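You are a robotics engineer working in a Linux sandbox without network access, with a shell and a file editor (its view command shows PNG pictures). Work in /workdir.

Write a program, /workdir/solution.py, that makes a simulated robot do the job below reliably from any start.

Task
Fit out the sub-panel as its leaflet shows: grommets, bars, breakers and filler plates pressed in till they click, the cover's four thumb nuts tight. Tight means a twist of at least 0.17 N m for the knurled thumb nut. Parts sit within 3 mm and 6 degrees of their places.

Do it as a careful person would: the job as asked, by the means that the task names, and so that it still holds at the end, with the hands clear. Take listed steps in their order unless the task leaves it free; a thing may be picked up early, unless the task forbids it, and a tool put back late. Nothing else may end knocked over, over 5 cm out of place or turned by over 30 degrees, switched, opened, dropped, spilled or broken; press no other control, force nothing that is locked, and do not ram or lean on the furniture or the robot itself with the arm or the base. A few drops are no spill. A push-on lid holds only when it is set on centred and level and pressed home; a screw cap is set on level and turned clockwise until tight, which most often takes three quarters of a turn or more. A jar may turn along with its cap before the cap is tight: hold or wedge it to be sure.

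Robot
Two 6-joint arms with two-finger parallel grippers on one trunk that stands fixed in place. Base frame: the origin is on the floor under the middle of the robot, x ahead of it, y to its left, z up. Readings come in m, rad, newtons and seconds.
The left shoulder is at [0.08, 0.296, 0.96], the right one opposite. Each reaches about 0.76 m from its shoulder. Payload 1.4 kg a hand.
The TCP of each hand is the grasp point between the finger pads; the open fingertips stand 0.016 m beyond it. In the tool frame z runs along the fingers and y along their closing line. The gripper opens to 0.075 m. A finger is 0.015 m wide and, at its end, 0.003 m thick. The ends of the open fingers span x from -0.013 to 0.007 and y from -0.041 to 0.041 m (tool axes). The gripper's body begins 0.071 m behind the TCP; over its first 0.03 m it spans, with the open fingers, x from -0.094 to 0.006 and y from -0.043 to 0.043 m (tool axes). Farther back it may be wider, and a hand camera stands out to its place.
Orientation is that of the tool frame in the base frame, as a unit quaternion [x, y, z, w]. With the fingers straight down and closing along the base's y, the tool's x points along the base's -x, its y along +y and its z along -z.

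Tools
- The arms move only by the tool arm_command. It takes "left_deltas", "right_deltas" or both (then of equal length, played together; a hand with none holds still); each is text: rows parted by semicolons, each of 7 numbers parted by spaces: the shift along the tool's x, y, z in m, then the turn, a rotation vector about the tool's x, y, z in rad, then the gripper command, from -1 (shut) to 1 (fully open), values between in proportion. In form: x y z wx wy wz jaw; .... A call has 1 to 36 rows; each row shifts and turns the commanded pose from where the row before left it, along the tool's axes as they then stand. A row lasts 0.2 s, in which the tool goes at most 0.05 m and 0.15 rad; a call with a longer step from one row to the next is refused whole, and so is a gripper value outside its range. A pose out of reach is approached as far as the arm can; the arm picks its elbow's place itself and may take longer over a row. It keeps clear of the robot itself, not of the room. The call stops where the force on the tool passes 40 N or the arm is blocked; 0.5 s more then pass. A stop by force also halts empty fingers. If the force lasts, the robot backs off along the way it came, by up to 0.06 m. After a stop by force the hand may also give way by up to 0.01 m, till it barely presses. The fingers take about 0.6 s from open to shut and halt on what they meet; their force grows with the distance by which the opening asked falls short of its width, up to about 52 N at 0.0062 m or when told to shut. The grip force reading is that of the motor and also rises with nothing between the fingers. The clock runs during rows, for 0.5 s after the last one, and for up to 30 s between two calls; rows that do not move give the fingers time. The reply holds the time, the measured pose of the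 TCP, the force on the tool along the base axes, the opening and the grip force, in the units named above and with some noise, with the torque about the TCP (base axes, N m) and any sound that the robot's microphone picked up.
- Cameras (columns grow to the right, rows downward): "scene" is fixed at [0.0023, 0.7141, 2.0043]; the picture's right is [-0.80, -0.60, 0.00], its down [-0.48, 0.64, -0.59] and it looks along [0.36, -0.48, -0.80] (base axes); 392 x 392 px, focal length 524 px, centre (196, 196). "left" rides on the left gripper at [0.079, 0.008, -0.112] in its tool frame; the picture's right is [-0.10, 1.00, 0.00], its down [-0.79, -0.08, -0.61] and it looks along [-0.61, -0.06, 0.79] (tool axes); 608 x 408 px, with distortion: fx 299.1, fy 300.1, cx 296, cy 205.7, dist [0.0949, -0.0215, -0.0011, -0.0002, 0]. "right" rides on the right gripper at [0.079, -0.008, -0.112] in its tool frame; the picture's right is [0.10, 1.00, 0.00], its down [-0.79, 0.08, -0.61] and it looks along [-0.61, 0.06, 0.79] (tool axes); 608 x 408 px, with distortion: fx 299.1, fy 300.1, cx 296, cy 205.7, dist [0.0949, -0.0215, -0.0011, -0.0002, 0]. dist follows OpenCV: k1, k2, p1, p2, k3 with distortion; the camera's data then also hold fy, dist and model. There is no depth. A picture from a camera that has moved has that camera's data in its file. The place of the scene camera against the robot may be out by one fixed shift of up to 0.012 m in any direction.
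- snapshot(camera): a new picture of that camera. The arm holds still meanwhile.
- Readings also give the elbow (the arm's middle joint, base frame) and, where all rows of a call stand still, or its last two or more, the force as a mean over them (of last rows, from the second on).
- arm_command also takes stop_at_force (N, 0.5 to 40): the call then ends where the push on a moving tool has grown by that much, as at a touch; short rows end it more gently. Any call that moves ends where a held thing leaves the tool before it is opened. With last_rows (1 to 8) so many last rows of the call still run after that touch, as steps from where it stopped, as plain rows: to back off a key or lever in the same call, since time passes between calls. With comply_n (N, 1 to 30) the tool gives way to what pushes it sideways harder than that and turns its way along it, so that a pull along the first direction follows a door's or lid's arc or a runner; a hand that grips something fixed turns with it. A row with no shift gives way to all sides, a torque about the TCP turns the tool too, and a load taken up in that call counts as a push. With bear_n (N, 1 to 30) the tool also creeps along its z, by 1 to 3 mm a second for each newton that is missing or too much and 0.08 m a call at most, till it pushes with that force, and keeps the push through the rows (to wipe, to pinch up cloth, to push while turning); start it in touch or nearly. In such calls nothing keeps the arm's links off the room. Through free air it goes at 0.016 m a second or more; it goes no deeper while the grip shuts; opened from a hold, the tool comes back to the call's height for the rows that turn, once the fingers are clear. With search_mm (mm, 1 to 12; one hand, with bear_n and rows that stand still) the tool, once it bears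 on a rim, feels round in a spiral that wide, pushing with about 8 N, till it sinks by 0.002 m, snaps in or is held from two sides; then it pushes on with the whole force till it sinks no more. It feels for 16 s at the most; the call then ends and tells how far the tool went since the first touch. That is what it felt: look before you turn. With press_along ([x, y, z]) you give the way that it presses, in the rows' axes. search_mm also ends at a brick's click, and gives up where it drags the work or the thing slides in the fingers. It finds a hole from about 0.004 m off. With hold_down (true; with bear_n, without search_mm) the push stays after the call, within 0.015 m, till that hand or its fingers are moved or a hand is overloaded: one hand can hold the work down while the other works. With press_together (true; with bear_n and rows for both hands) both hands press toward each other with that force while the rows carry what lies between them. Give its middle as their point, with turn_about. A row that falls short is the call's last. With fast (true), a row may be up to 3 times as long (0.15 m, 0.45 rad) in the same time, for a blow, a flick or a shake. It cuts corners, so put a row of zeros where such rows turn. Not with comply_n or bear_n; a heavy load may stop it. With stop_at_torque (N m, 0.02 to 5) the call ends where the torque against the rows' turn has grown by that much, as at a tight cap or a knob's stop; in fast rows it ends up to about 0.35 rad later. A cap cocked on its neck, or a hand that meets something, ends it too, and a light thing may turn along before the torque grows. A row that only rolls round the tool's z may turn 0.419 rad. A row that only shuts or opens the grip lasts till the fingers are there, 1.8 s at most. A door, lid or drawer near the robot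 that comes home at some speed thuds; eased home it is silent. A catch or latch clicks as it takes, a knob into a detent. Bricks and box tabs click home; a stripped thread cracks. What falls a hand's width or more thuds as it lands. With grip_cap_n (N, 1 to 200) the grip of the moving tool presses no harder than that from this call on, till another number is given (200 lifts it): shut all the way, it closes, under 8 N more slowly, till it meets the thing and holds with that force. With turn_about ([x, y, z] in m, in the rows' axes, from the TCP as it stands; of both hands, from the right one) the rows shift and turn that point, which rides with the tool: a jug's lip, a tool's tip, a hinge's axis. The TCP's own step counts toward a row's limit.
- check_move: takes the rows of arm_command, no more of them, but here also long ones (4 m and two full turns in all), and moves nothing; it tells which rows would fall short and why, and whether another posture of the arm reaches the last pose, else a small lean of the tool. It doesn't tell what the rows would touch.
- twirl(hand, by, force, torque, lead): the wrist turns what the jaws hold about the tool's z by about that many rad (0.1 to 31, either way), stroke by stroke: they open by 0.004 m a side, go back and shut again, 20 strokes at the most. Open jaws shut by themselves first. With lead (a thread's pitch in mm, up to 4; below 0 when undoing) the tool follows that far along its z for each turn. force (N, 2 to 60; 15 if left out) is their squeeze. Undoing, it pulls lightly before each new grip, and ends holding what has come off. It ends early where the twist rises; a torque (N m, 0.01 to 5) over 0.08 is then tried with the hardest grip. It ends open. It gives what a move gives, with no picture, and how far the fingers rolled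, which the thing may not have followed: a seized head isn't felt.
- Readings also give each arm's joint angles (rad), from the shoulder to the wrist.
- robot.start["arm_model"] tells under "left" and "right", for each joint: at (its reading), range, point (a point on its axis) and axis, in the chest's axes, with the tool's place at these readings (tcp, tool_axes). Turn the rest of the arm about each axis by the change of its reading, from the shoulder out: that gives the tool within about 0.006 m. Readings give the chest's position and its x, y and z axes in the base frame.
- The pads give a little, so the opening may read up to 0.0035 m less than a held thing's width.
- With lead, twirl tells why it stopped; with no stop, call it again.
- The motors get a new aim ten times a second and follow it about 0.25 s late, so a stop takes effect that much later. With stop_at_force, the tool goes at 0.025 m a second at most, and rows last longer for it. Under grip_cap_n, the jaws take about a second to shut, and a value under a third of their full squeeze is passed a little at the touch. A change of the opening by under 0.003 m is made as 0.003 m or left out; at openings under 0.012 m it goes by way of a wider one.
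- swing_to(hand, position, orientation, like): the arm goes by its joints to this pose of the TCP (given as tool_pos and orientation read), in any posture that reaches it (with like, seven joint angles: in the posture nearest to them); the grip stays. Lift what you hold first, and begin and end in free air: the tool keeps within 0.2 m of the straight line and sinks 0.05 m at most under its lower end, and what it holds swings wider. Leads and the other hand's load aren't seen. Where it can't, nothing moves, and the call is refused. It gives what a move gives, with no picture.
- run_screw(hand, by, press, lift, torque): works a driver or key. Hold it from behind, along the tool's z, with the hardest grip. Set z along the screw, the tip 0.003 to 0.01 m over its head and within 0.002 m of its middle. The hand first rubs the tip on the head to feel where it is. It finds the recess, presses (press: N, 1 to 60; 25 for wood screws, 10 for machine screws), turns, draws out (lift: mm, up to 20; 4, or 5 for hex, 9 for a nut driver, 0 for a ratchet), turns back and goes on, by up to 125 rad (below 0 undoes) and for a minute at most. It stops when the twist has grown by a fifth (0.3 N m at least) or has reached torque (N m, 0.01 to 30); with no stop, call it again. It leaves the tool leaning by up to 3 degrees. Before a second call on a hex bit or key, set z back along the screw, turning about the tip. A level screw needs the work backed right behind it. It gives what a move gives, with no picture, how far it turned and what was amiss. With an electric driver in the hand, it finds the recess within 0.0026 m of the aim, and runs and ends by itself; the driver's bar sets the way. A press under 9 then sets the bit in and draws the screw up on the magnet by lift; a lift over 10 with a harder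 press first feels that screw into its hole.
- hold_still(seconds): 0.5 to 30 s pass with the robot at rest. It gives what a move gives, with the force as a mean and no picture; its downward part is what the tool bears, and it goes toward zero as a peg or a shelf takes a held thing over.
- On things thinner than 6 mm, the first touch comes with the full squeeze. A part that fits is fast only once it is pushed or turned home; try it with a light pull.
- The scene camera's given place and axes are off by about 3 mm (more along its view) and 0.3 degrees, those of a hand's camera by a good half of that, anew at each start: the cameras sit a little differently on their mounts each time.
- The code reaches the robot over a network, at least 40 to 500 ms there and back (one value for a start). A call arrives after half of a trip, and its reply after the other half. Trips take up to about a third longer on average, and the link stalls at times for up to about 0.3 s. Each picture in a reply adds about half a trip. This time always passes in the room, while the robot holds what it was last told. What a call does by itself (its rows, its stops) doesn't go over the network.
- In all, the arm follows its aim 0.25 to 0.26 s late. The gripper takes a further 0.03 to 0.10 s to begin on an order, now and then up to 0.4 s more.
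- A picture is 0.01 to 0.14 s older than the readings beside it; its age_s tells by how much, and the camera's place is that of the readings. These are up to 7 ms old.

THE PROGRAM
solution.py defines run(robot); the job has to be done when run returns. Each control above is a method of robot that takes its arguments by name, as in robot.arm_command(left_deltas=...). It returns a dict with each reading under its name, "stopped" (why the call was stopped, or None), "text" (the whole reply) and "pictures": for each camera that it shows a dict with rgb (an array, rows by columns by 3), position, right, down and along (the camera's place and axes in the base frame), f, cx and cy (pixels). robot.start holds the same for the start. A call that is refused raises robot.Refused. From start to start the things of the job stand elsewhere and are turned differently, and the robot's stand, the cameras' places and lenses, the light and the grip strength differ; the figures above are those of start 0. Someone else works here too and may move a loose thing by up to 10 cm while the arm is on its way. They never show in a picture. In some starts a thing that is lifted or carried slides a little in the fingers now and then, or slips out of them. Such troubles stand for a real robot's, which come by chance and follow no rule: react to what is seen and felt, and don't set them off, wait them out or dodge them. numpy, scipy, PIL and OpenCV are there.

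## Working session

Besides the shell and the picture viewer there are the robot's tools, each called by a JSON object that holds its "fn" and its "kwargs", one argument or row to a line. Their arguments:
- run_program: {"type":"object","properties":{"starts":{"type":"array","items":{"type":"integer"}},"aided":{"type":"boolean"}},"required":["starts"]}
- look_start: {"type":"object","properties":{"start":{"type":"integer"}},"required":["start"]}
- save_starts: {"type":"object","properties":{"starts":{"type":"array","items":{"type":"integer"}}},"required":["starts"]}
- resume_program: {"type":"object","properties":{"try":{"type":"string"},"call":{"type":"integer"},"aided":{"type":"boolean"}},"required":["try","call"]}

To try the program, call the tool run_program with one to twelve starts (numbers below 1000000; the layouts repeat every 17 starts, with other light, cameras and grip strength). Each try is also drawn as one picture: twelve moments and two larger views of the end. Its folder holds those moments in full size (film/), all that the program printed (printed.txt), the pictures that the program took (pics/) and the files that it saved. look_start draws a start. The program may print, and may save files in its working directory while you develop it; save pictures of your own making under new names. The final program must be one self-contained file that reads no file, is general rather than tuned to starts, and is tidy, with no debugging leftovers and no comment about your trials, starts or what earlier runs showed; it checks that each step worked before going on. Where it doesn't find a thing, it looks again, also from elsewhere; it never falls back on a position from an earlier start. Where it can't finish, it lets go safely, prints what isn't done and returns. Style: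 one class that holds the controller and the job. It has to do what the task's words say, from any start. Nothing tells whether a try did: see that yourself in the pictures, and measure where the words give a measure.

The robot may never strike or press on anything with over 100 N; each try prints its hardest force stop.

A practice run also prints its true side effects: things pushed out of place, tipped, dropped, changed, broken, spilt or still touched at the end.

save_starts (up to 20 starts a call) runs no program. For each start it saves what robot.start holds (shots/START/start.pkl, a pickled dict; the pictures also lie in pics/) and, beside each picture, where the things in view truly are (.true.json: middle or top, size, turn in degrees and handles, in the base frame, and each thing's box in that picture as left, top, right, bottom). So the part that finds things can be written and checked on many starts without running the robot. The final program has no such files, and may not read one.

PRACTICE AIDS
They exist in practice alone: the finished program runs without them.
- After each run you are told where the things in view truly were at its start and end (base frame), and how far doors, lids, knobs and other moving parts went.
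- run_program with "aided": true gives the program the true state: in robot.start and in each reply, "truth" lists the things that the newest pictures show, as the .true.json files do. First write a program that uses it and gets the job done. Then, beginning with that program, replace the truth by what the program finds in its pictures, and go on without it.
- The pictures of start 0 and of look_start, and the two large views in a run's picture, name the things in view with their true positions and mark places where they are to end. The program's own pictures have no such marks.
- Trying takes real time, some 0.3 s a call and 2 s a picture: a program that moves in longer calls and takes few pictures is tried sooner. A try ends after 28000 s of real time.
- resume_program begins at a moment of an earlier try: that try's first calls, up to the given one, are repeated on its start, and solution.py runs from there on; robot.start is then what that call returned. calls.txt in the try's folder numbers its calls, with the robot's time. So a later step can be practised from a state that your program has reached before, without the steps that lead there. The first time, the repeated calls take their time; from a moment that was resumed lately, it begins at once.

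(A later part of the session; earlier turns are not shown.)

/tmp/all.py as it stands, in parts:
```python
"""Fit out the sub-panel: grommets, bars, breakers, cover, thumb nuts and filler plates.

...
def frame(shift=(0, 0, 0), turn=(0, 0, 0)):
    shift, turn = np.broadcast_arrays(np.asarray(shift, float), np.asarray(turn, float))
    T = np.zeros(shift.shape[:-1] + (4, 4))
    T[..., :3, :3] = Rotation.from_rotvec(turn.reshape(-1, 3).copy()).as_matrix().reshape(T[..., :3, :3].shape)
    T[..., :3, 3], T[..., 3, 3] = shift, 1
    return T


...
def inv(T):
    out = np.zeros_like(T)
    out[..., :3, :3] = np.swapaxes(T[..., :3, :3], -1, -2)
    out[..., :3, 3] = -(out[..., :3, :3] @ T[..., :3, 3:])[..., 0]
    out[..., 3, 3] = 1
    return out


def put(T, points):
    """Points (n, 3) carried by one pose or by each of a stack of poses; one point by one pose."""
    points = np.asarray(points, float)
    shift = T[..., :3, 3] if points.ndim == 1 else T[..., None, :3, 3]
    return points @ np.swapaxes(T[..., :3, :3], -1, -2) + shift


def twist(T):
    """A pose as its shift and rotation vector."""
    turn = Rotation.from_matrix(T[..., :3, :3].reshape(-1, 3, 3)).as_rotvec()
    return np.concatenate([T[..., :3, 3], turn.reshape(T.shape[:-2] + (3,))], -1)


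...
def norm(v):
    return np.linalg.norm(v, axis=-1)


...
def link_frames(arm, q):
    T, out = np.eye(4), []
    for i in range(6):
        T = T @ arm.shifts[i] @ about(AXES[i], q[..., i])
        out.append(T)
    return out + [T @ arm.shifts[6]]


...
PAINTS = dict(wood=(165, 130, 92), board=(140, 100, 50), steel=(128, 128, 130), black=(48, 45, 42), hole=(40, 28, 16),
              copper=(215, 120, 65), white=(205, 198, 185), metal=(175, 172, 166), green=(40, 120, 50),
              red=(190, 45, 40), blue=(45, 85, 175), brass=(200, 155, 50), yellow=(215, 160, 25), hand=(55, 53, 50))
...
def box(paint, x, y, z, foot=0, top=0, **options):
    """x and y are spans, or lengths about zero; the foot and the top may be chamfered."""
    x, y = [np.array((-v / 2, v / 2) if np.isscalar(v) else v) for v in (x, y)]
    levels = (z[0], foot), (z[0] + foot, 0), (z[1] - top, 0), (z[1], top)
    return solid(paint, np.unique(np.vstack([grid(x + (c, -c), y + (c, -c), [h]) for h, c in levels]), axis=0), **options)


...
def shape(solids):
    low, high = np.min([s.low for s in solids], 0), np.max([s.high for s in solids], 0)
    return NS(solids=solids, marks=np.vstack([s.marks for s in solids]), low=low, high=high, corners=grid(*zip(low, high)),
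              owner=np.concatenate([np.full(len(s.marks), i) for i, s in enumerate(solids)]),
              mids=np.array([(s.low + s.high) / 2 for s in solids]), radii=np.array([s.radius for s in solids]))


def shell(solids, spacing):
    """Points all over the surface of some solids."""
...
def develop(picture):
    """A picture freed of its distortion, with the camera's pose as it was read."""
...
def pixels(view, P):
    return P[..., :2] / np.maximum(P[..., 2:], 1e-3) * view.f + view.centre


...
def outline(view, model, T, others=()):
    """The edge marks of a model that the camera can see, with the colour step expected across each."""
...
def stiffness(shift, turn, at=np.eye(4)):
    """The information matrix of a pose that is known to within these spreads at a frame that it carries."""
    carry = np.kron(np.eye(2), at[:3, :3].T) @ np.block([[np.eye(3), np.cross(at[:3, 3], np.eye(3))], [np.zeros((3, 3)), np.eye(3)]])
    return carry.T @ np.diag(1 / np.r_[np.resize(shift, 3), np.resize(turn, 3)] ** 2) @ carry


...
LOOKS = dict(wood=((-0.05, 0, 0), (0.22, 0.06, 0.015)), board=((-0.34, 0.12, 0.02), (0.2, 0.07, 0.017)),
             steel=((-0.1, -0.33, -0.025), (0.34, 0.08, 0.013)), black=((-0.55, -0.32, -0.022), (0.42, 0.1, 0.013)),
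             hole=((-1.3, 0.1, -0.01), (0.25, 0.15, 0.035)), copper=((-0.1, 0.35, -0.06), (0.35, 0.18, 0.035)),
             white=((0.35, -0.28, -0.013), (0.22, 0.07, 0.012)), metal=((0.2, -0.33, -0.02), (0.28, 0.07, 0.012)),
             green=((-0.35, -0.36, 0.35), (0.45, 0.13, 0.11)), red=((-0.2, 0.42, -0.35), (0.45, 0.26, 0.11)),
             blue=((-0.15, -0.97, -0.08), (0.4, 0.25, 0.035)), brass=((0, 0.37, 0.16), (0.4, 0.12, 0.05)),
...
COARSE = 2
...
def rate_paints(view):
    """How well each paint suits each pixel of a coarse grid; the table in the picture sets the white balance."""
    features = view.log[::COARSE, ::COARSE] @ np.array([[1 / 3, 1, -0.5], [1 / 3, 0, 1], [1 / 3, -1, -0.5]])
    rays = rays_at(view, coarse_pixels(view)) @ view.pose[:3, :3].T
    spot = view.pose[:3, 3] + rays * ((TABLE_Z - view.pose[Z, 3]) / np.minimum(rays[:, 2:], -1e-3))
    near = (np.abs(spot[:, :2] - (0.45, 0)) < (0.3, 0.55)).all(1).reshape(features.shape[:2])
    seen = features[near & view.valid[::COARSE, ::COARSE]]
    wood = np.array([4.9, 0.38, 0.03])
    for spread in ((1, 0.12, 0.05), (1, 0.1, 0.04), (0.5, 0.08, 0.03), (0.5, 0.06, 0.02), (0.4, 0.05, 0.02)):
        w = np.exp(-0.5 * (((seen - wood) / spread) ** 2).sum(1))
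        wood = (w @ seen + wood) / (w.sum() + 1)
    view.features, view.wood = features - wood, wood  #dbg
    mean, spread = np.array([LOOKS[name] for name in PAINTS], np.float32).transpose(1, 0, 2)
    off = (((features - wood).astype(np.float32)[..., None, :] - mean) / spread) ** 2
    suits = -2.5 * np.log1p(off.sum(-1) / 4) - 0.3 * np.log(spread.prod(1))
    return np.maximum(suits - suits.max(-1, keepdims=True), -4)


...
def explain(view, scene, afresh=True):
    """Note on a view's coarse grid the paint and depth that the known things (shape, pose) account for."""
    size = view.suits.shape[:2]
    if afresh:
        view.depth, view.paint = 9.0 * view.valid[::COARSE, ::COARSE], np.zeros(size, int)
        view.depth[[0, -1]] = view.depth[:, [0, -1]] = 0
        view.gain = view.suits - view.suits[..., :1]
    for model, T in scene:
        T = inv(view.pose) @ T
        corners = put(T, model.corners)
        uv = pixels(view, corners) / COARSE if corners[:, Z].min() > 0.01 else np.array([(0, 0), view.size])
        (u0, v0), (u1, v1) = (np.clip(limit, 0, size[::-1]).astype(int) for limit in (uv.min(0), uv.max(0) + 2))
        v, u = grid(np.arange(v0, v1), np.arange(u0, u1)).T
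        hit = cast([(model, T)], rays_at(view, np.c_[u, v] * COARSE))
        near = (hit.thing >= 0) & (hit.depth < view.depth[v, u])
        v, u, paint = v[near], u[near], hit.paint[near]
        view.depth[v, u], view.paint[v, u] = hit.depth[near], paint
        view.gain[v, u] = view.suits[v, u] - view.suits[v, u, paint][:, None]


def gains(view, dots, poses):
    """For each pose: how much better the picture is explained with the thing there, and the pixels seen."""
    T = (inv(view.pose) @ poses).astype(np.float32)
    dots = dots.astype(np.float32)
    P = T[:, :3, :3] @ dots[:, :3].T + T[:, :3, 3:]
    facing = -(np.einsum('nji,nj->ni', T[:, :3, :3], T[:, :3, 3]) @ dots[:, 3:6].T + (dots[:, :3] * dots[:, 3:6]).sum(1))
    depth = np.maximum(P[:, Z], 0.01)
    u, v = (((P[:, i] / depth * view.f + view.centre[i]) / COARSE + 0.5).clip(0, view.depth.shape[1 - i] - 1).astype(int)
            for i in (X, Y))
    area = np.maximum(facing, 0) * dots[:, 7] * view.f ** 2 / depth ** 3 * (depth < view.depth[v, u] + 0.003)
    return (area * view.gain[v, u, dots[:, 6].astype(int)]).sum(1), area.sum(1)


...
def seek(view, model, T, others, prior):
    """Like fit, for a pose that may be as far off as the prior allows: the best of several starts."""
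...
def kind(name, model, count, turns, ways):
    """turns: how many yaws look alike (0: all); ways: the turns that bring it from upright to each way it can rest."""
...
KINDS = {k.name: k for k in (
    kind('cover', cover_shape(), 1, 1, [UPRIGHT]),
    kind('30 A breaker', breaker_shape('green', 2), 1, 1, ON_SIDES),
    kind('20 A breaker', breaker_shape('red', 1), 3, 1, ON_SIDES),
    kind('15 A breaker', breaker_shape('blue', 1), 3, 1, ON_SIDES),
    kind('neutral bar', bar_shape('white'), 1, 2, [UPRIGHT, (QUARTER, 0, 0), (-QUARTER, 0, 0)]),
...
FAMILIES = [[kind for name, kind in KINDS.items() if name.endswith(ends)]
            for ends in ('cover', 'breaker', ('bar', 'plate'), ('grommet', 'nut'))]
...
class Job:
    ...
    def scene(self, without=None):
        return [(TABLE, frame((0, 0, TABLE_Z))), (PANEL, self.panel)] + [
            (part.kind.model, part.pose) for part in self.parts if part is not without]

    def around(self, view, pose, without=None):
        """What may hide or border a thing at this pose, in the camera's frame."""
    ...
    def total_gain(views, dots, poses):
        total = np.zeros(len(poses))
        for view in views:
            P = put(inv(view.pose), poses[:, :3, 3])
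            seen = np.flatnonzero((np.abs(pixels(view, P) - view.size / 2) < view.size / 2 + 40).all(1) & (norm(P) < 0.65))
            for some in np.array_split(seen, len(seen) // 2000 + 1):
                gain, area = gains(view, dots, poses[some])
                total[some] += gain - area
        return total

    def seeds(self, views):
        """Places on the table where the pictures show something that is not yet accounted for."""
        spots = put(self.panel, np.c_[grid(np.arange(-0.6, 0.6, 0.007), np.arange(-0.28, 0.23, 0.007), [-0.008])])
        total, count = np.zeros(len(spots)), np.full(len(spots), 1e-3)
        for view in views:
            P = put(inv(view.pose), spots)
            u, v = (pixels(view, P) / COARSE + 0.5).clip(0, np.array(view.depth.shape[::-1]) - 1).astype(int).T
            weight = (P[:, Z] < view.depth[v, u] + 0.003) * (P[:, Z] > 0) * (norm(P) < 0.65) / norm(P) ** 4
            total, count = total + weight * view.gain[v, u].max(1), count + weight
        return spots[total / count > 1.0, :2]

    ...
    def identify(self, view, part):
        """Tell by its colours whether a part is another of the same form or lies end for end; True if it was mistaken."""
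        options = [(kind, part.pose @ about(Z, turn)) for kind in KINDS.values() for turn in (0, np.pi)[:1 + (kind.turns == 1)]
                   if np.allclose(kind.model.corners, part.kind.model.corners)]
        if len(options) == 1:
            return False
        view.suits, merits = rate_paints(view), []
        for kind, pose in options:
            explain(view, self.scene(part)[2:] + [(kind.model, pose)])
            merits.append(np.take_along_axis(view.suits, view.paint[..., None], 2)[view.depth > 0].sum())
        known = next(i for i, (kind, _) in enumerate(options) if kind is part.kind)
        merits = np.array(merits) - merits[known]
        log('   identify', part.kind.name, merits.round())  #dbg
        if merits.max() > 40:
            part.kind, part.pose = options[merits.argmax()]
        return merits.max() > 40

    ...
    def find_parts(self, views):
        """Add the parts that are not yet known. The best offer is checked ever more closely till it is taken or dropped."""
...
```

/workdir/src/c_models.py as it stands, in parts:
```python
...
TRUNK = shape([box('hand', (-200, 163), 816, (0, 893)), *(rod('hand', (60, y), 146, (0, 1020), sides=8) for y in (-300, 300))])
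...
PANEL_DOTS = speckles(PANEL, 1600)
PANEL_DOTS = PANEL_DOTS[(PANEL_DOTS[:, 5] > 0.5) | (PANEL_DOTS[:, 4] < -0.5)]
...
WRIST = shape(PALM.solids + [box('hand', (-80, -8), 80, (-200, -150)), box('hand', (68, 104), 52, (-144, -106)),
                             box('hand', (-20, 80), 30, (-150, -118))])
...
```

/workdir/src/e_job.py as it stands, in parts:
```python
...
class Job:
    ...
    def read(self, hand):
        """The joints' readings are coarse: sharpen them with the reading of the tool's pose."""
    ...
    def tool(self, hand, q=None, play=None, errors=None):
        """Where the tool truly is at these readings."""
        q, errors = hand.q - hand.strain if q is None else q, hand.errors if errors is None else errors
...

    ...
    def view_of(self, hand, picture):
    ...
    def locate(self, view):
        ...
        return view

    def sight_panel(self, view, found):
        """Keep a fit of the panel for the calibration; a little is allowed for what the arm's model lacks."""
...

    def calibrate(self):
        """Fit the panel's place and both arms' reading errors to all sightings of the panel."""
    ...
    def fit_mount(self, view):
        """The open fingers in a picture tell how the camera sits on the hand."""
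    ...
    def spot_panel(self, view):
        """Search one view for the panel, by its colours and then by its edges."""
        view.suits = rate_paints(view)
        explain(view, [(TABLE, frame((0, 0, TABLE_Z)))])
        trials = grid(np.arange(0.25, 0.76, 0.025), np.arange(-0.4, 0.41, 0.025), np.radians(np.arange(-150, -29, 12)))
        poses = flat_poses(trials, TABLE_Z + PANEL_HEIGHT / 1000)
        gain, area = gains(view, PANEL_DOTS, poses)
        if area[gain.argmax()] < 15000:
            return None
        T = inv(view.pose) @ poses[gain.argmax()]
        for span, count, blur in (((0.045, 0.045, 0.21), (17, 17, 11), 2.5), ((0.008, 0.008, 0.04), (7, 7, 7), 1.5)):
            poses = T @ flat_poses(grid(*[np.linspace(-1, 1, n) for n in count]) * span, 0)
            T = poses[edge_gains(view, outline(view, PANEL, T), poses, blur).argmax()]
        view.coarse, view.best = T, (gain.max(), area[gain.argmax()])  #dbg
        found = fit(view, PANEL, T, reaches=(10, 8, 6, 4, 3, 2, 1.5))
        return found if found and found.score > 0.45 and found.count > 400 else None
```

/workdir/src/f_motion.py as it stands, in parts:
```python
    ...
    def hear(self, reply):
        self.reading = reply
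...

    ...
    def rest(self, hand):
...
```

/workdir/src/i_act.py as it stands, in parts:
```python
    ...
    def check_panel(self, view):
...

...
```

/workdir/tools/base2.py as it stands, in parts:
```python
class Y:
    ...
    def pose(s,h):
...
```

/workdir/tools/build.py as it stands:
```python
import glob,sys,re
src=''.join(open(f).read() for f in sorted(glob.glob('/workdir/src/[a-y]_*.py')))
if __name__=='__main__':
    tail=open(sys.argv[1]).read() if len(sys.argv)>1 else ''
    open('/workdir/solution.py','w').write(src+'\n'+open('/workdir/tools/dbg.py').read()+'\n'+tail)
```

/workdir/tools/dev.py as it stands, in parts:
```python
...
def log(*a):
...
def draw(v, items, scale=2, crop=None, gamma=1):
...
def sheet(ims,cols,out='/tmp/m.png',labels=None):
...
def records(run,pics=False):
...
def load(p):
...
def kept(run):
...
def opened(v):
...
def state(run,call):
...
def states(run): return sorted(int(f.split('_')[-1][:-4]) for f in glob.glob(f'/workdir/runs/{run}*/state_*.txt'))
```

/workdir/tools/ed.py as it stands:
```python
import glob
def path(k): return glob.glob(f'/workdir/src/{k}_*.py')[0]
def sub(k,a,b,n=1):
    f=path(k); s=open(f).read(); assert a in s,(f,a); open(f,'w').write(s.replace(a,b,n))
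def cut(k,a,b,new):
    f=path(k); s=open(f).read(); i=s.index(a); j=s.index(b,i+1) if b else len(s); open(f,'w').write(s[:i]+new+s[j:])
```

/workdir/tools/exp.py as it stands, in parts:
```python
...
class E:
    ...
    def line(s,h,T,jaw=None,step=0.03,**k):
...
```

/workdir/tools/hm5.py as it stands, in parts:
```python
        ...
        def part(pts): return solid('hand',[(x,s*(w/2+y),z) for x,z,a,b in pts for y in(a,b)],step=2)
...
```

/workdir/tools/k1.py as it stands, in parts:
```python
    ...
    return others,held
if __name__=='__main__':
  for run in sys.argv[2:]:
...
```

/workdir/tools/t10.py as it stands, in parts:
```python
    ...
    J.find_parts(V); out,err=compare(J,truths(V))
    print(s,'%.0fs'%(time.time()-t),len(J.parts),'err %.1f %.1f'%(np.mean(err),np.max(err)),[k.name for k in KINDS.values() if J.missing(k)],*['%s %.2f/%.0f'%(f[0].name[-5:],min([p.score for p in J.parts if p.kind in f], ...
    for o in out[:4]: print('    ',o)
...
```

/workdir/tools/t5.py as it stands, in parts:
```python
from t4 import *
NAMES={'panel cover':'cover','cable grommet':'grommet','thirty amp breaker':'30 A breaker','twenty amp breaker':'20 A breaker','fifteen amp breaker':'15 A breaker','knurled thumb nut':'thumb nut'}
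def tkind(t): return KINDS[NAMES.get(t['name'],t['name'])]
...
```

```bash
cd /workdir/tools; python3 - <<'E'
from ed import *
sub('b',"    view.features, view.wood = features - wood, wood  #dbg\n","")
sub('b',"""    mean, spread = np.array([LOOKS[name] for name in PAINTS], np.float32).transpose(1, 0, 2)
    off = (((features - wood).astype(np.float32)[..., None, :] - mean) / spread) ** 2
    suits = -2.5 * np.log1p(off.sum(-1) / 4) - 0.3 * np.log(spread.prod(1))
    return np.maximum(suits - suits.max(-1, keepdims=True), -4)
""","""    features = (features - wood).astype(np.float32)
    suits = np.stack([-2.5 * np.log1p((((features - mean) / spread) ** 2).sum(-1) / 4) - 0.3 * np.log(spread.prod())
                      for mean, spread in np.array([LOOKS[name] for name in PAINTS], np.float32)], -1)
    return np.maximum(suits - suits.max(-1, keepdims=True), -4).astype(np.float16)
""")
sub('b',"""        view.depth, view.paint = 9.0 * view.valid[::COARSE, ::COARSE], np.zeros(size, int)
""","""        view.depth, view.known = np.float32(9) * view.valid[::COARSE, ::COARSE], view.suits[..., 0].astype(np.float32)
""")
sub('b',"        view.gain = view.suits - view.suits[..., :1]\n","")
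sub('b',"""        v, u, paint = v[near], u[near], hit.paint[near]
        view.depth[v, u], view.paint[v, u] = hit.depth[near], paint
        view.gain[v, u] = view.suits[v, u] - view.suits[v, u, paint][:, None]
""","""        v, u = v[near], u[near]
        view.depth[v, u], view.known[v, u] = hit.depth[near], view.suits[v, u, hit.paint[near]]
""")
sub('b','"""Note on a view\'s coarse grid the paint and depth that the known things (shape, pose) account for."""','"""Note on a view\'s coarse grid the depth of the known things (shape, pose) and how well their paints suit it."""')
sub('b',"(area * view.gain[v, u, dots[:, 6].astype(int)]).sum(1)","(area * (view.suits[v, u, dots[:, 6].astype(int)] - view.known[v, u])).sum(1)")
sub('g',"weight * view.gain[v, u].max(1)","weight * -view.known[v, u]")
sub('g',"np.take_along_axis(view.suits, view.paint[..., None], 2)[view.depth > 0].sum()","view.known[view.depth > 0].sum()")
sub('g',"len(seen) // 2000 + 1","len(seen) * len(dots) // 100000 + 1")
sub('e',"""        gain, area = gains(view, PANEL_DOTS, poses)
""","""        gain, area = np.hstack([gains(view, PANEL_DOTS, some) for some in np.array_split(poses, 50)])
""")
E
cat > d1.py <<'E'
from dev import *
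import resource
NAMES={'panel cover':'cover','cable grommet':'grommet','thirty amp breaker':'30 A breaker','twenty amp breaker':'20 A breaker','fifteen amp breaker':'15 A breaker','knurled thumb nut':'thumb nut'}
def tkind(t): return KINDS[NAMES.get(t['name'],t['name'])]
def rundir(s): return sorted(glob.glob(f'/workdir/runs/03[4-5]_start{s}'))[-1].split('/')[-1]
def truths(run):
    out=[]
    for n,k,r in records(run):
        for t in r.get('truth',[]):
            if t['name'] in NAMES or t['name'] in KINDS:
                if not any(o['name']==t['name'] and norm(np.subtract(o['centre'],t['centre']))<0.005 for o in out): out.append(t)
    return out
def data(s,n=16):
    run=rundir(s); J=state(run,states(run)[-1]); V=[opened(v) for v in kept(run)[:n]]
    J.locate=lambda v:v; J.old=J.parts; J.parts=[]
    return J,V,truths(run)
def compare(J,TR):
    A=np.array([put(p.pose,p.kind.middle) for p in J.parts]); B=np.array([t['centre'] for t in TR]); M=np.eye(2); o=np.zeros(2)
    for it in range(3):
        d=norm((A[:,None,:2]@M+o)-B[None,:,:2]); j=d.argmin(0); ok=d.min(0)<0.025/(1+it*0.6); a,b=A[j[ok],:2],B[ok,:2]
        u,_,vt=np.linalg.svd((a-a.mean(0)).T@(b-b.mean(0))); M=u@vt; o=b.mean(0)-a.mean(0)@M
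    out=[];err=[];good=set()
    for t,jj,dd in zip(TR,j,d.min(0)):
        p=J.parts[jj]; tilt=np.degrees(np.arccos(p.pose[2,2].clip(-1,1))); k=tkind(t)
        dy=(np.degrees(twist(p.pose)[5])-t['yaw']+180/max(1,k.turns))%(360/max(1,k.turns))-180/max(1,k.turns) if t['tilt']<5 and k.turns else 0
        if dd>0.007 or p.kind is not k or abs(tilt-t['tilt'])>10 or abs(dy)>6: out.append(f"MISS {k.name} {t['centre']} t{t['tilt']:.0f} -> "+(f"{p.kind.name} d={dd*1000:.0f} t{tilt:.0f} dy{dy:.0f} sc {p.score:.2f}" if dd<0.02 else 'none'))
        else: err.append(dd*1000)
        if dd<0.02: good.add(jj)
    for i,p in enumerate(J.parts):
        if i not in good: out.append(f"EXTRA {p.kind.name} {put(p.pose,p.kind.middle).round(3)} {p.score:.2f} {p.merit:.0f}")
    J.align=(M,o)
    return out,err
if __name__=='__main__':
  for s in eval(sys.argv[1]):
    J,V,TR=data(s,int(sys.argv[2]) if len(sys.argv)>2 else 16); t=time.time()
    J.find_parts(V); out,err=compare(J,TR)
    print(s,'%.0fs'%(time.time()-t),len(J.parts),'/',len(TR),'err %.1f %.1f'%(np.mean(err),np.max(err)),*['%s %.2f/%.0f'%(f[0].name[-5:],min([p.score for p in J.parts if p.kind in f],default=0),min([p.merit for p in J.parts if p.kind in f],default=0)) for f in FAMILIES],resource.getrusage(0).ru_maxrss//1000,'MB',flush=True)
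    for o in out[:7]: print('    ',o)
E
export OMP_NUM_THREADS=1 OPENBLAS_NUM_THREADS=1; (timeout 500 python3 -u d1.py '[17,18,19,20,21]' > /tmp/a.txt 2>&1 &  timeout 500 python3 -u d1.py '[22,24,25,26,27,28]' > /tmp/b.txt 2>&1; wait); cat /tmp/a.txt /tmp/b.txt
```

```text
17 25s 17 / 18 err 1.4 2.4 cover 0.55/217002 eaker 0.45/12075 l bar 0.68/11825 ommet 0.63/1588 295 MB
     MISS ground bar [0.44, 0.325, 0.751] t0 -> none
     MISS filler plate [0.44, 0.436, 0.749] t0 -> none
     EXTRA filler plate [0.391 0.091 0.75 ] 0.68 14500
18 12s 19 / 16 err 1.4 3.4 cover 0.57/193987 eaker 0.53/18710 l bar 0.64/8510 ommet 0.61/1502 317 MB
     EXTRA filler plate [0.372 0.094 0.75 ] 0.71 12822
     EXTRA filler plate [0.374 0.339 0.75 ] 0.65 8510
     EXTRA thumb nut [0.505 0.359 0.748] 0.62 1502
19 13s 19 / 19 err 1.5 3.1 cover 0.47/251719 eaker 0.36/8829 l bar 0.48/5432 ommet 0.49/1153 321 MB
20 11s 18 / 19 err 1.5 3.6 cover 0.51/151990 eaker 0.55/11110 l bar 0.59/9363 ommet 0.53/1647 321 MB
     MISS thumb nut [0.355, 0.167, 0.747] t0 -> none
21 16s 9 / 19 err 5.6 6.5 cover 0.58/286383 eaker 0.39/1310 l bar 0.52/6828 ommet 0.57/25 321 MB
     MISS grommet [0.465, 0.358, 0.75] t0 -> none
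     MISS grommet [0.376, -0.19, 0.75] t0 -> none
     MISS grommet [0.316, 0.028, 0.75] t0 -> grommet d=8 t0 dy0 sc 0.69
     MISS neutral bar [0.432, 0.191, 0.748] t93 -> none
     MISS 20 A breaker [0.606, 0.179, 0.777] t0 -> none
     MISS 15 A breaker [0.591, 0.448, 0.752] t90 -> none
     MISS 20 A breaker [0.605, 0.374, 0.777] t0 -> none
22 14s 19 / 19 err 0.9 1.8 cover 0.53/438349 eaker 0.44/14923 l bar 0.50/9831 ommet 0.51/1203 288 MB
24 17s 16 / 19 err 1.2 2.3 cover 0.59/297394 eaker 0.46/3966 l bar 0.65/6392 ommet 0.61/1733 312 MB
     MISS 20 A breaker [0.634, 0.135, 0.752] t90 -> none
     MISS 20 A breaker [0.668, 0.048, 0.777] t0 -> none
     MISS thumb nut [0.379, 0.083, 0.747] t0 -> none
25 19s 14 / 18 err 3.5 6.6 cover 0.55/309511 eaker 0.36/8792 l bar 0.00/0 ommet 0.57/306 312 MB
     MISS neutral bar [0.339, 0.216, 0.751] t0 -> none
     MISS ground bar [0.598, 0.467, 0.748] t90 -> none
     MISS 20 A breaker [0.416, 0.456, 0.777] t0 -> none
     MISS 20 A breaker [0.313, 0.433, 0.752] t90 -> 20 A breaker d=11 t90 dy0 sc 0.37
     MISS filler plate [0.3, 0.337, 0.749] t0 -> none
     MISS filler plate [0.365, 0.33, 0.749] t0 -> none
     EXTRA thumb nut [0.337 0.017 0.748] 0.64 1109
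26 11s 19 / 17 err 0.9 1.6 cover 0.57/218993 eaker 0.48/15211 l bar 0.57/8641 ommet 0.57/2314 315 MB
     EXTRA filler plate [0.336 0.374 0.75 ] 0.61 16758
     EXTRA filler plate [0.304 0.143 0.75 ] 0.57 8641
27 15s 18 / 16 err 1.5 3.1 cover 0.48/71566 eaker 0.39/12321 l bar 0.42/5443 ommet 0.55/1893 332 MB
     MISS grommet [0.393, -0.228, 0.75] t0 -> none
     MISS ground bar [0.355, 0.354, 0.751] t0 -> ground bar d=2 t90 dy-21 sc 0.42
     EXTRA filler plate [0.532 0.488 0.75 ] 0.69 8499
     EXTRA filler plate [0.608 0.198 0.75 ] 0.59 5443
     EXTRA thumb nut [0.271 0.06  0.748] 0.55 1893
28 15s 14 / 17 err 4.1 6.9 cover 0.49/223187 eaker 0.44/431 l bar 0.37/2491 ommet 0.36/252 332 MB
     MISS grommet [0.464, 0.303, 0.75] t0 -> none
     MISS neutral bar [0.563, 0.516, 0.748] t90 -> none
     MISS 15 A breaker [0.621, 0.402, 0.777] t0 -> none
     MISS 20 A breaker [0.552, 0.426, 0.777] t0 -> none
     MISS thumb nut [0.369, -0.172, 0.747] t0 -> none
     MISS thumb nut [0.355, 0.223, 0.747] t0 -> none
     EXTRA filler plate [0.293 0.255 0.75 ] 0.48 5817
```

```bash
cd /workdir/tools; python3 - <<'E'
s=open('d1.py').read()
a=s.index('def data'); b=s.index('def compare')
s=s[:a]+'''def data(s,n=16):
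    run=rundir(s); R=records(run,'files'); J=Job(NS(start=R[0][2])); V=[]
    f=f'/workdir/data/cal2_{s}_{n}.pkl'; cached=os.path.exists(f) and not os.environ.get('RECAL')
    if not cached:
        for h in J.hands: J.fit_mount(J.view_of(h,R[0][2]['pictures'][h.name]))
    for name,k,r in R[1:]:
        if name=='snapshot':
            if len(V)<n: h=J.hands[k['camera']=='right']; V.append(J.view_of(h,load(r['pictures'][h.name]))); del r['pictures'][h.name]['rgb']
        else: J.hear(r)
    if cached:
        J.panel,J.hands[0].errors,J.hands[1].errors=pickle.load(open(f,'rb'))
    else:
        for v in V[:10]:
            found=J.spot_panel(v)
            if found: J.panel=v.pose@found.T; J.sight_panel(v,found)
        J.calibrate(); J.sightings=[]
        for v in V[:10]: J.check_panel(J.locate(v))
        J.calibrate()
        for v in V[10:]:
            c=len(J.sightings); J.check_panel(J.locate(v))
            if len(J.sightings)>c: J.calibrate()
        pickle.dump((J.panel,J.hands[0].errors,J.hands[1].errors),open(f,'wb'))
    for v in V: J.locate(v)
    return J,V,truths(run)
'''+s[b:]
s=s.replace("""        if i not in good:""","""        if i not in good and sum(tkind(t) is p.kind for t in TR)==p.kind.count:""")
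open('d1.py','w').write(s)
E
cat > par <<'E'
#!/bin/bash
# par script listA listB [args]
export OMP_NUM_THREADS=1 OPENBLAS_NUM_THREADS=1; cd /workdir/tools
timeout 560 python3 -u $1 "$2" $4 $5 > /tmp/a.txt 2>&1 & timeout 560 python3 -u $1 "$3" $4 $5 > /tmp/b.txt 2>&1; wait; cat /tmp/a.txt /tmp/b.txt
E
chmod +x par; ./par d1.py '[17,18,19,20,21,23]' '[22,24,25,26,27,28]'
```

```text
17 21s 19 / 18 err 1.2 3.3 cover 0.55/224698 eaker 0.47/13823 l bar 0.47/8171 ommet 0.65/1636 306 MB
18 12s 19 / 16 err 1.2 3.4 cover 0.56/185269 eaker 0.39/17299 l bar 0.64/8145 ommet 0.62/1408 353 MB
19 12s 18 / 19 err 0.9 2.3 cover 0.48/259366 eaker 0.49/13033 l bar 0.47/5508 ommet 0.51/1386 355 MB
     MISS 20 A breaker [0.549, 0.107, 0.777] t0 -> none
20 11s 17 / 19 err 1.2 2.2 cover 0.53/173044 eaker 0.55/12990 l bar 0.59/9858 ommet 0.52/1647 360 MB
     MISS thumb nut [0.373, -0.531, 0.747] t0 -> none
     MISS thumb nut [0.355, 0.167, 0.747] t0 -> none
21 10s 19 / 19 err 2.7 5.7 cover 0.58/329338 eaker 0.36/3747 l bar 0.51/5080 ommet 0.58/1411 360 MB
     MISS 20 A breaker [0.606, 0.179, 0.777] t0 -> 20 A breaker d=13 t0 dy-1 sc 0.36
23 21s 17 / 18 err 0.9 1.5 cover 0.61/525656 eaker 0.46/21173 l bar 0.39/8422 ommet 0.54/1952 360 MB
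     MISS 20 A breaker [0.507, 0.194, 0.777] t0 -> none
     MISS 15 A breaker [0.482, 0.257, 0.777] t0 -> none
22 15s 18 / 19 err 0.8 1.6 cover 0.53/439852 eaker 0.44/16411 l bar 0.50/9823 ommet 0.50/1235 297 MB
     MISS 15 A breaker [0.657, 0.317, 0.752] t90 -> none
24 16s 16 / 19 err 0.9 2.0 cover 0.59/293248 eaker 0.45/4025 l bar 0.65/6347 ommet 0.61/1966 356 MB
     MISS 20 A breaker [0.634, 0.135, 0.752] t90 -> none
     MISS 20 A breaker [0.668, 0.048, 0.777] t0 -> none
     MISS thumb nut [0.379, 0.083, 0.747] t0 -> none
25 15s 16 / 18 err 1.8 4.1 cover 0.55/320745 eaker 0.42/14848 l bar 0.52/5302 ommet 0.57/1458 358 MB
     MISS neutral bar [0.339, 0.216, 0.751] t0 -> none
     MISS 20 A breaker [0.416, 0.456, 0.777] t0 -> none
     MISS filler plate [0.365, 0.33, 0.749] t0 -> none
26 10s 19 / 17 err 0.7 1.6 cover 0.58/221979 eaker 0.48/15434 l bar 0.56/8434 ommet 0.56/2381 358 MB
27 15s 18 / 16 err 0.9 1.8 cover 0.53/113739 eaker 0.50/11948 l bar 0.61/5588 ommet 0.55/1060 358 MB
     MISS 15 A breaker [0.478, 0.192, 0.752] t90 -> none
     MISS 20 A breaker [0.394, 0.271, 0.752] t90 -> 15 A breaker d=0 t90 dy0 sc 0.50
28 17s 15 / 17 err 1.3 1.7 cover 0.60/356241 eaker 0.48/1202 l bar 0.52/7686 ommet 0.46/1403 358 MB
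     MISS grommet [0.464, 0.303, 0.75] t0 -> none
     MISS neutral bar [0.563, 0.516, 0.748] t90 -> none
     MISS 20 A breaker [0.552, 0.426, 0.777] t0 -> none
     MISS thumb nut [0.355, 0.223, 0.747] t0 -> none
```

```bash
cd /workdir/tools; cat > d2.py <<'E'
from d1 import *
cases=eval(sys.argv[1]); ims=[]; labels=[]
for s,pts in cases:
    J,V,TR=data(s); J.find_parts(V); compare(J,TR); M,o=J.align
    for c in pts:
        t=min(TR,key=lambda t:norm(np.subtract(t['centre'][:2],c))); P=np.r_[(np.array(t['centre'][:2])-o)@M.T,t['centre'][2]]
        ok=[]
        for i,v in enumerate(V):
            p=put(inv(v.pose),P); uv=pixels(v,p)
            if p[2]>0.05 and (uv>5).all() and (uv<v.size-5).all() and v.valid[int(uv[1]),int(uv[0])]: ok.append((norm(p),i,uv))
        ok=sorted(ok,key=lambda a:a[0])[:5]
        for d,i,uv in ok:
            v=V[i]; r=(tkind(t).radius*1.5+0.015)*v.f/d; b=inv(v.pose); th=[(m,b@T) for m,T in J.scene()[1:]]
            items=[(outline(v,m,T,[x for x in th if x[1] is not T]).uv,(255,0,255)) for m,T in th[1:]]+[(uv[None],(0,255,0))]
            im=draw(v,items,2,(uv[0]-r,uv[1]-r,uv[0]+r,uv[1]+r),0.7); ims.append(cv2.resize(im,(200,200),interpolation=cv2.INTER_AREA if r>50 else cv2.INTER_CUBIC)); labels.append(f'{s} {t["name"][:8]} v{i} {d:.2f}')
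        for _ in range(5-len(ok)): ims.append(np.zeros((200,200,3),np.uint8)); labels.append('')
sheet(ims,5,labels=labels)
E
python3 d2.py '[(20,[(.373,-.531),(.355,.167)]),(24,[(.634,.135),(.379,.083)]),(28,[(.464,.303),(.552,.426)])]'
```

```text
(no output)
```

View /tmp/m.png

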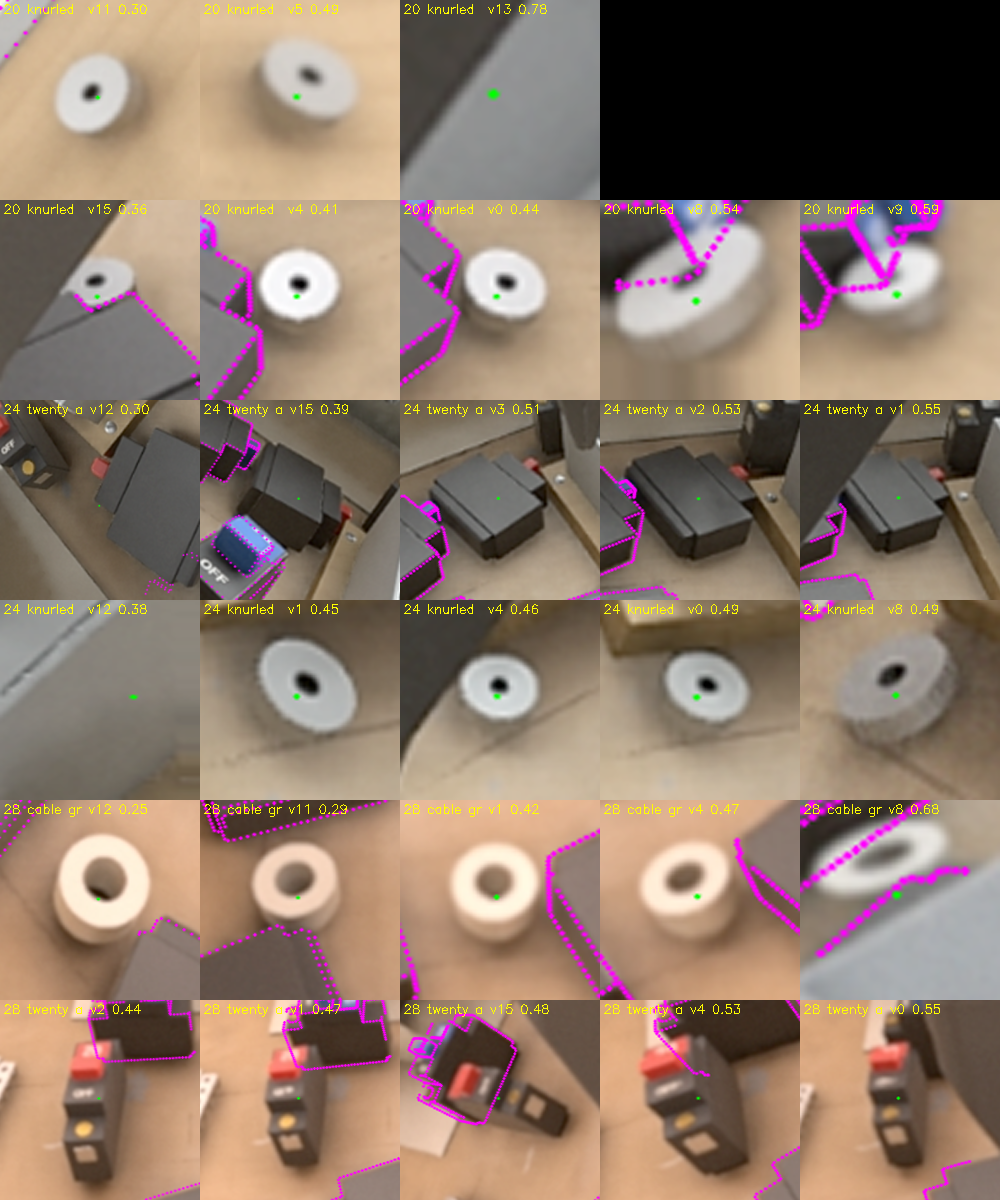

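```bash
cd /workdir/tools; cat > d3.py <<'E'
from d1 import *
for s in eval(sys.argv[1]):
    J,V,TR=data(s); ev=[]
    sh=Job.sharpen; rf=Job.refine; of=Job.offers
    def pos(o): return put(o.pose,o.kind.middle)[:2]
    def sharpen(self,views,part): r=sh(self,views,part); ev.append(('sharp',part.kind,pos(part),r,self.total_gain(views,part.rest.dots,part.pose[None])[0])); return r
    def refine(self,views,o): rf(self,views,o); ev.append(('ref',o.kind,pos(o),0,o.merit))
    def offers(self,views,kind,seeds):
        r=of(self,views,kind,seeds); ev.extend(('off',kind,pos(o),len(r),o.merit) for o in r); ev.extend(('seed',kind,p,0,0) for p in seeds); return r
    Job.sharpen,Job.refine,Job.offers=sharpen,refine,offers
    J.find_parts(V); out,_=compare(J,TR); M,o=J.align
    Job.sharpen,Job.refine,Job.offers=sh,rf,of
    for t in TR:
        if any(str(t['centre']) in x for x in out):
            P=(np.array(t['centre'][:2])-o)@M.T; e=[x for x in ev if x[1] is tkind(t) and norm(x[2]-P)<0.02]
            print(s,t['name'][:12],t['centre'][:2],'seeds',sum(x[0]=='seed' for x in e),*[f'{x[0]}:{norm(x[2]-P)*1000:.0f}mm/{x[3]:.2f}/{x[4]:.0f}' for k in('off','ref','sharp') for x in sorted([x for x in e if x[0]==k],key=lambda x:-x[4])[:2]],'| nsharp',sum(x[0]=='sharp' and x[1] is tkind(t) for x in ev),flush=True)
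E
./par d3.py '[19,20,21,23,22]' '[24,25,27,28]'
```

```text
19 twenty amp b [0.549, 0.107] seeds 25 off:8mm/44.00/21962 off:3mm/44.00/17979 ref:10mm/0.00/18375 ref:9mm/0.00/17620 sharp:10mm/0.17/18375 sharp:9mm/0.16/17620 | nsharp 21
20 knurled thum [0.373, -0.531] seeds 12 off:9mm/27.00/1502 ref:11mm/0.00/-1201 | nsharp 22
20 knurled thum [0.355, 0.167] seeds 17 off:4mm/27.00/3887 ref:3mm/0.00/2697 | nsharp 22
21 twenty amp b [0.606, 0.179] seeds 27 off:4mm/36.00/16511 off:11mm/36.00/15929 ref:14mm/0.00/18981 ref:2mm/0.00/16728 sharp:14mm/0.36/17818 sharp:1mm/0.27/16579 | nsharp 15
23 twenty amp b [0.507, 0.194] seeds 27 off:5mm/67.00/8977 off:5mm/67.00/6688 | nsharp 23
23 fifteen amp  [0.482, 0.257] seeds 21 off:13mm/470.00/12995 off:8mm/470.00/12271 | nsharp 162
22 fifteen amp  [0.657, 0.317] seeds 27 off:9mm/278.00/31657 off:7mm/278.00/26186 ref:5mm/0.00/22453 ref:17mm/0.00/21999 sharp:17mm/0.16/21999 sharp:9mm/0.21/21111 | nsharp 133
24 twenty amp b [0.634, 0.135] seeds 24 off:5mm/46.00/28539 off:11mm/46.00/12432 ref:16mm/0.00/27367 sharp:16mm/0.10/27367 | nsharp 35
24 twenty amp b [0.668, 0.048] seeds 23 off:17mm/46.00/4464 off:13mm/46.00/2488 ref:7mm/0.00/4866 ref:17mm/0.00/3983 sharp:7mm/0.08/4866 sharp:17mm/0.12/3983 | nsharp 35
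24 knurled thum [0.379, 0.083] seeds 20 off:3mm/71.00/4107 ref:3mm/0.00/4583 sharp:3mm/0.05/4583 | nsharp 65
25 neutral bar [0.339, 0.216] seeds 20 off:3mm/316.00/5805 off:3mm/316.00/4647 ref:4mm/0.00/6561 sharp:4mm/0.30/6261 | nsharp 98
25 twenty amp b [0.416, 0.456] seeds 24 off:5mm/53.00/30062 off:2mm/53.00/24530 ref:7mm/0.00/24449 ref:3mm/0.00/22496 sharp:7mm/0.15/24449 sharp:4mm/0.29/21634 | nsharp 40
25 filler plate [0.365, 0.33] seeds 21 off:5mm/207.00/8647 off:3mm/207.00/4005 ref:2mm/0.00/8205 sharp:2mm/0.42/8037 | nsharp 16
27 fifteen amp  [0.478, 0.192] seeds 23 off:11mm/70.00/36606 off:7mm/70.00/36015 ref:10mm/0.00/31925 ref:1mm/0.00/31142 sharp:9mm/0.24/30905 sharp:7mm/0.28/29549 | nsharp 30
27 twenty amp b [0.394, 0.271] seeds 25 off:3mm/23.00/50070 off:3mm/23.00/41672 ref:1mm/0.00/42749 ref:0mm/0.00/38582 sharp:2mm/0.36/40215 sharp:2mm/0.38/37726 | nsharp 10
28 cable gromme [0.464, 0.303] seeds 13 off:9mm/53.00/246 ref:1mm/0.00/143 sharp:1mm/0.59/-190 | nsharp 45
28 neutral bar [0.563, 0.516] seeds 22 off:3mm/328.00/1905 off:3mm/328.00/1219 ref:2mm/0.00/1196 | nsharp 111
28 twenty amp b [0.552, 0.426] seeds 25 | nsharp 30
28 knurled thum [0.355, 0.223] seeds 10 | nsharp 47
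```

```bash
cd /workdir/tools; cat > a1.py <<'E'
from d1 import *
ims=[]
LIMBS={1:shape([box('hand',84,84,(-42,300))]),2:shape([box('hand',(-92,36),76,(-36,70)),box('hand',(-92,-24),72,(70,275))]),3:shape([box('hand',70,76,(-35,75))])}
for s in (18,22,23,26):
    r=records(rundir(s),'files')[0][2]; J=Job(NS(start=r)); v=develop(r['pictures']['scene']); v.pose=v.read; v.valid[:]=True
    if s==18: print(J.hands[0].arm.links.round(4),J.hands[0].arm.limits.round(2))
    b=inv(v.pose); items=[]
    for h in J.hands:
        F=link_frames(h.arm,h.q+h.errors[6:12])
        for k,m in LIMBS.items(): items.append((pixels(v,put(b@F[k],m.marks[:,:3])),[(0,255,0),(255,0,255),(0,255,255)][k-1]))
        items.append((pixels(v,put(b@J.tool(h),shell(WRIST.solids,0.02))),(255,0,0)))
    items.append((pixels(v,put(b,TRUNK.marks[:,:3])),(255,255,0)))
    ims.append(cv2.rotate(draw(v,items,1.5),cv2.ROTATE_180))
sheet(ims,2)
E
python3 a1.py
```

```text
[[ 0.06    0.3     0.9191]
 [ 0.02   -0.0001  0.0409]
 [-0.      0.      0.264 ]
 [-0.06   -0.      0.2451]
 [ 0.      0.      0.074 ]
 [ 0.      0.      0.    ]
 [ 0.044  -0.      0.1663]] [[-3.02  2.58]
 [-1.54  2.06]
 [ 0.03  3.05]
 [-1.54  1.54]
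 [-1.54  1.54]
 [-2.06  2.06]]
```

View /tmp/m.png

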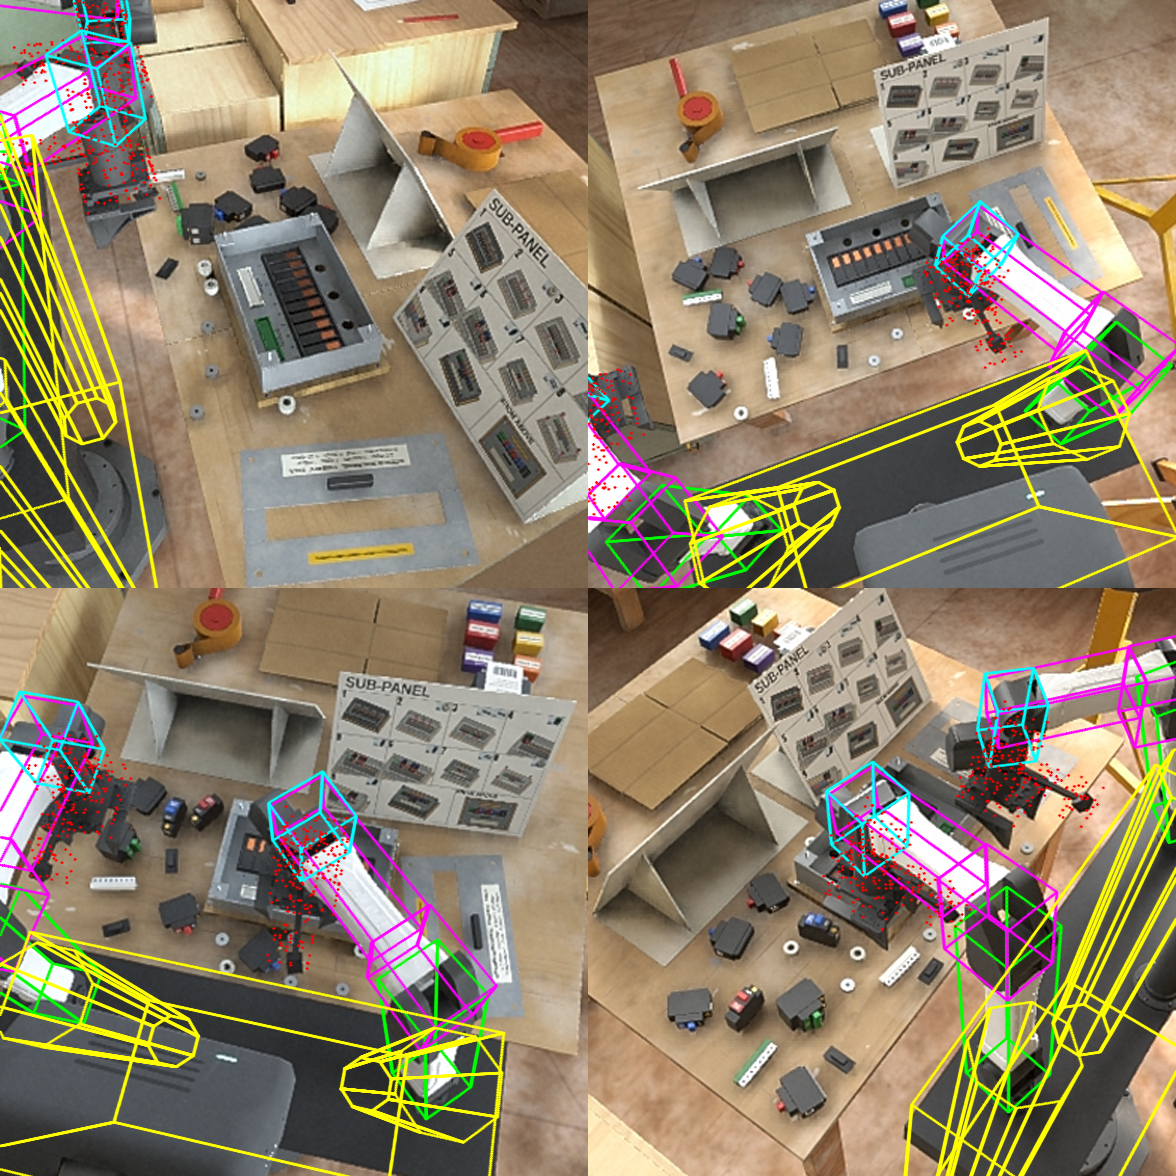

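```bash
cd /workdir/tools; cat > d4.py <<'E'
from d1 import *
os.environ['RECAL']='1'
for s in eval(sys.argv[1]):
    J,V,TR=data(s,24); J.find_parts(V); line=[]
    for i,v in enumerate(V):
        errs=[]
        for p in J.parts:
            mid=put(p.pose,p.kind.middle)
            if p.kind.name!='cover' and norm(mid-v.pose[:3,3])<0.55 and p.score>0.5:
                f=seek(v,p.kind.model,inv(v.pose)@p.pose,J.around(v,p.pose,p),stiffness((0.008),0.02,frame(p.kind.middle))) if len(errs)<3 else None
                if f and f.score>0.5 and f.count>len(p.kind.model.marks)/10:
                    a=put(f.T,p.kind.middle); b=put(inv(v.pose),mid); errs.append(norm(a/a[2]*b[2]-b)*1000)
        seen=any(np.array_equal(x.q,v.q) for x in J.sightings)
        line.append(f"{v.hand.name[0]}{'P' if seen else ''}{np.median(errs) if errs else -1:.0f}"+(f'({v.q[4]:.1f},{v.q[5]:.1f})' if errs and np.median(errs)>4 else ''))
    print(s,*line,flush=True)
E
./par d4.py '[20,21,24]' '[25,28,27]'
```

```text
20 lP2 lP1 l1 lP1 lP1 rP1 rP-1 rP-1 rP-1 rP0 r-1 r1 rP-1 lP0 rP0 l1 r2 r-1 rP-1 lP0 l1 lP-1 rP1 r-1
21 l2 l3 l4 l5(0.0,0.0) l3 rP0 rP0 rP-1 rP-1 rP0 lP-1 rP-1 l3 rP-1 l0 lP1
24 lP3 lP2 lP1 lP2 l1 rP1 rP1 rP-1 rP1 rP1 rP-1 l-1 l-1 r-1 lP2 lP2 rP-1 r-1 l3 lP1 lP-1 lP1 r-1 rP1
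25 l1 l1 l2 lP3 l0 rP0 rP-1 rP-1 rP-1 rP1 rP-1 l1 lP1 rP1 l2 r-1 l0 r-1 l1 r-1 l1 lP1 lP-1 l0
28 l2 lP1 lP2 lP1 lP1 r2 r5(-0.0,-0.0) r-1 r-1 rP1 rP-1 l1 l1 r-1 rP2 l2 rP-1 r-1 l1 l1 rP1 r-1 l1 rP2
27 lP1 lP3 lP1 lP1 l2 r0 rP1 rP-1 rP1 rP0 lP-1 lP-1 lP1 lP0 lP2 r0
```

```bash
cd /workdir/tools; cat > d5.py <<'E'
from d1 import *
ims=[];L=[]
for s,idx in eval(sys.argv[1]):
    J,V,TR=data(s,16); J.find_parts(V)
    for i in idx:
        v=V[i]; b=inv(v.pose); th=[(m,b@T) for m,T in J.scene()[1:]]
        ims.append(draw(v,[(outline(v,m,T,[x for x in th if x[1] is not T]).uv[::2],(255,0,255)) for m,T in th],1,None,0.8)); L.append(f'{s} {i} {v.q.round(1)}')
sheet(ims,2,labels=L)
E
python3 d5.py '[(24,[11,12]),(28,[12,15]),(21,[2,3])]'
```

```text
(no output)
```

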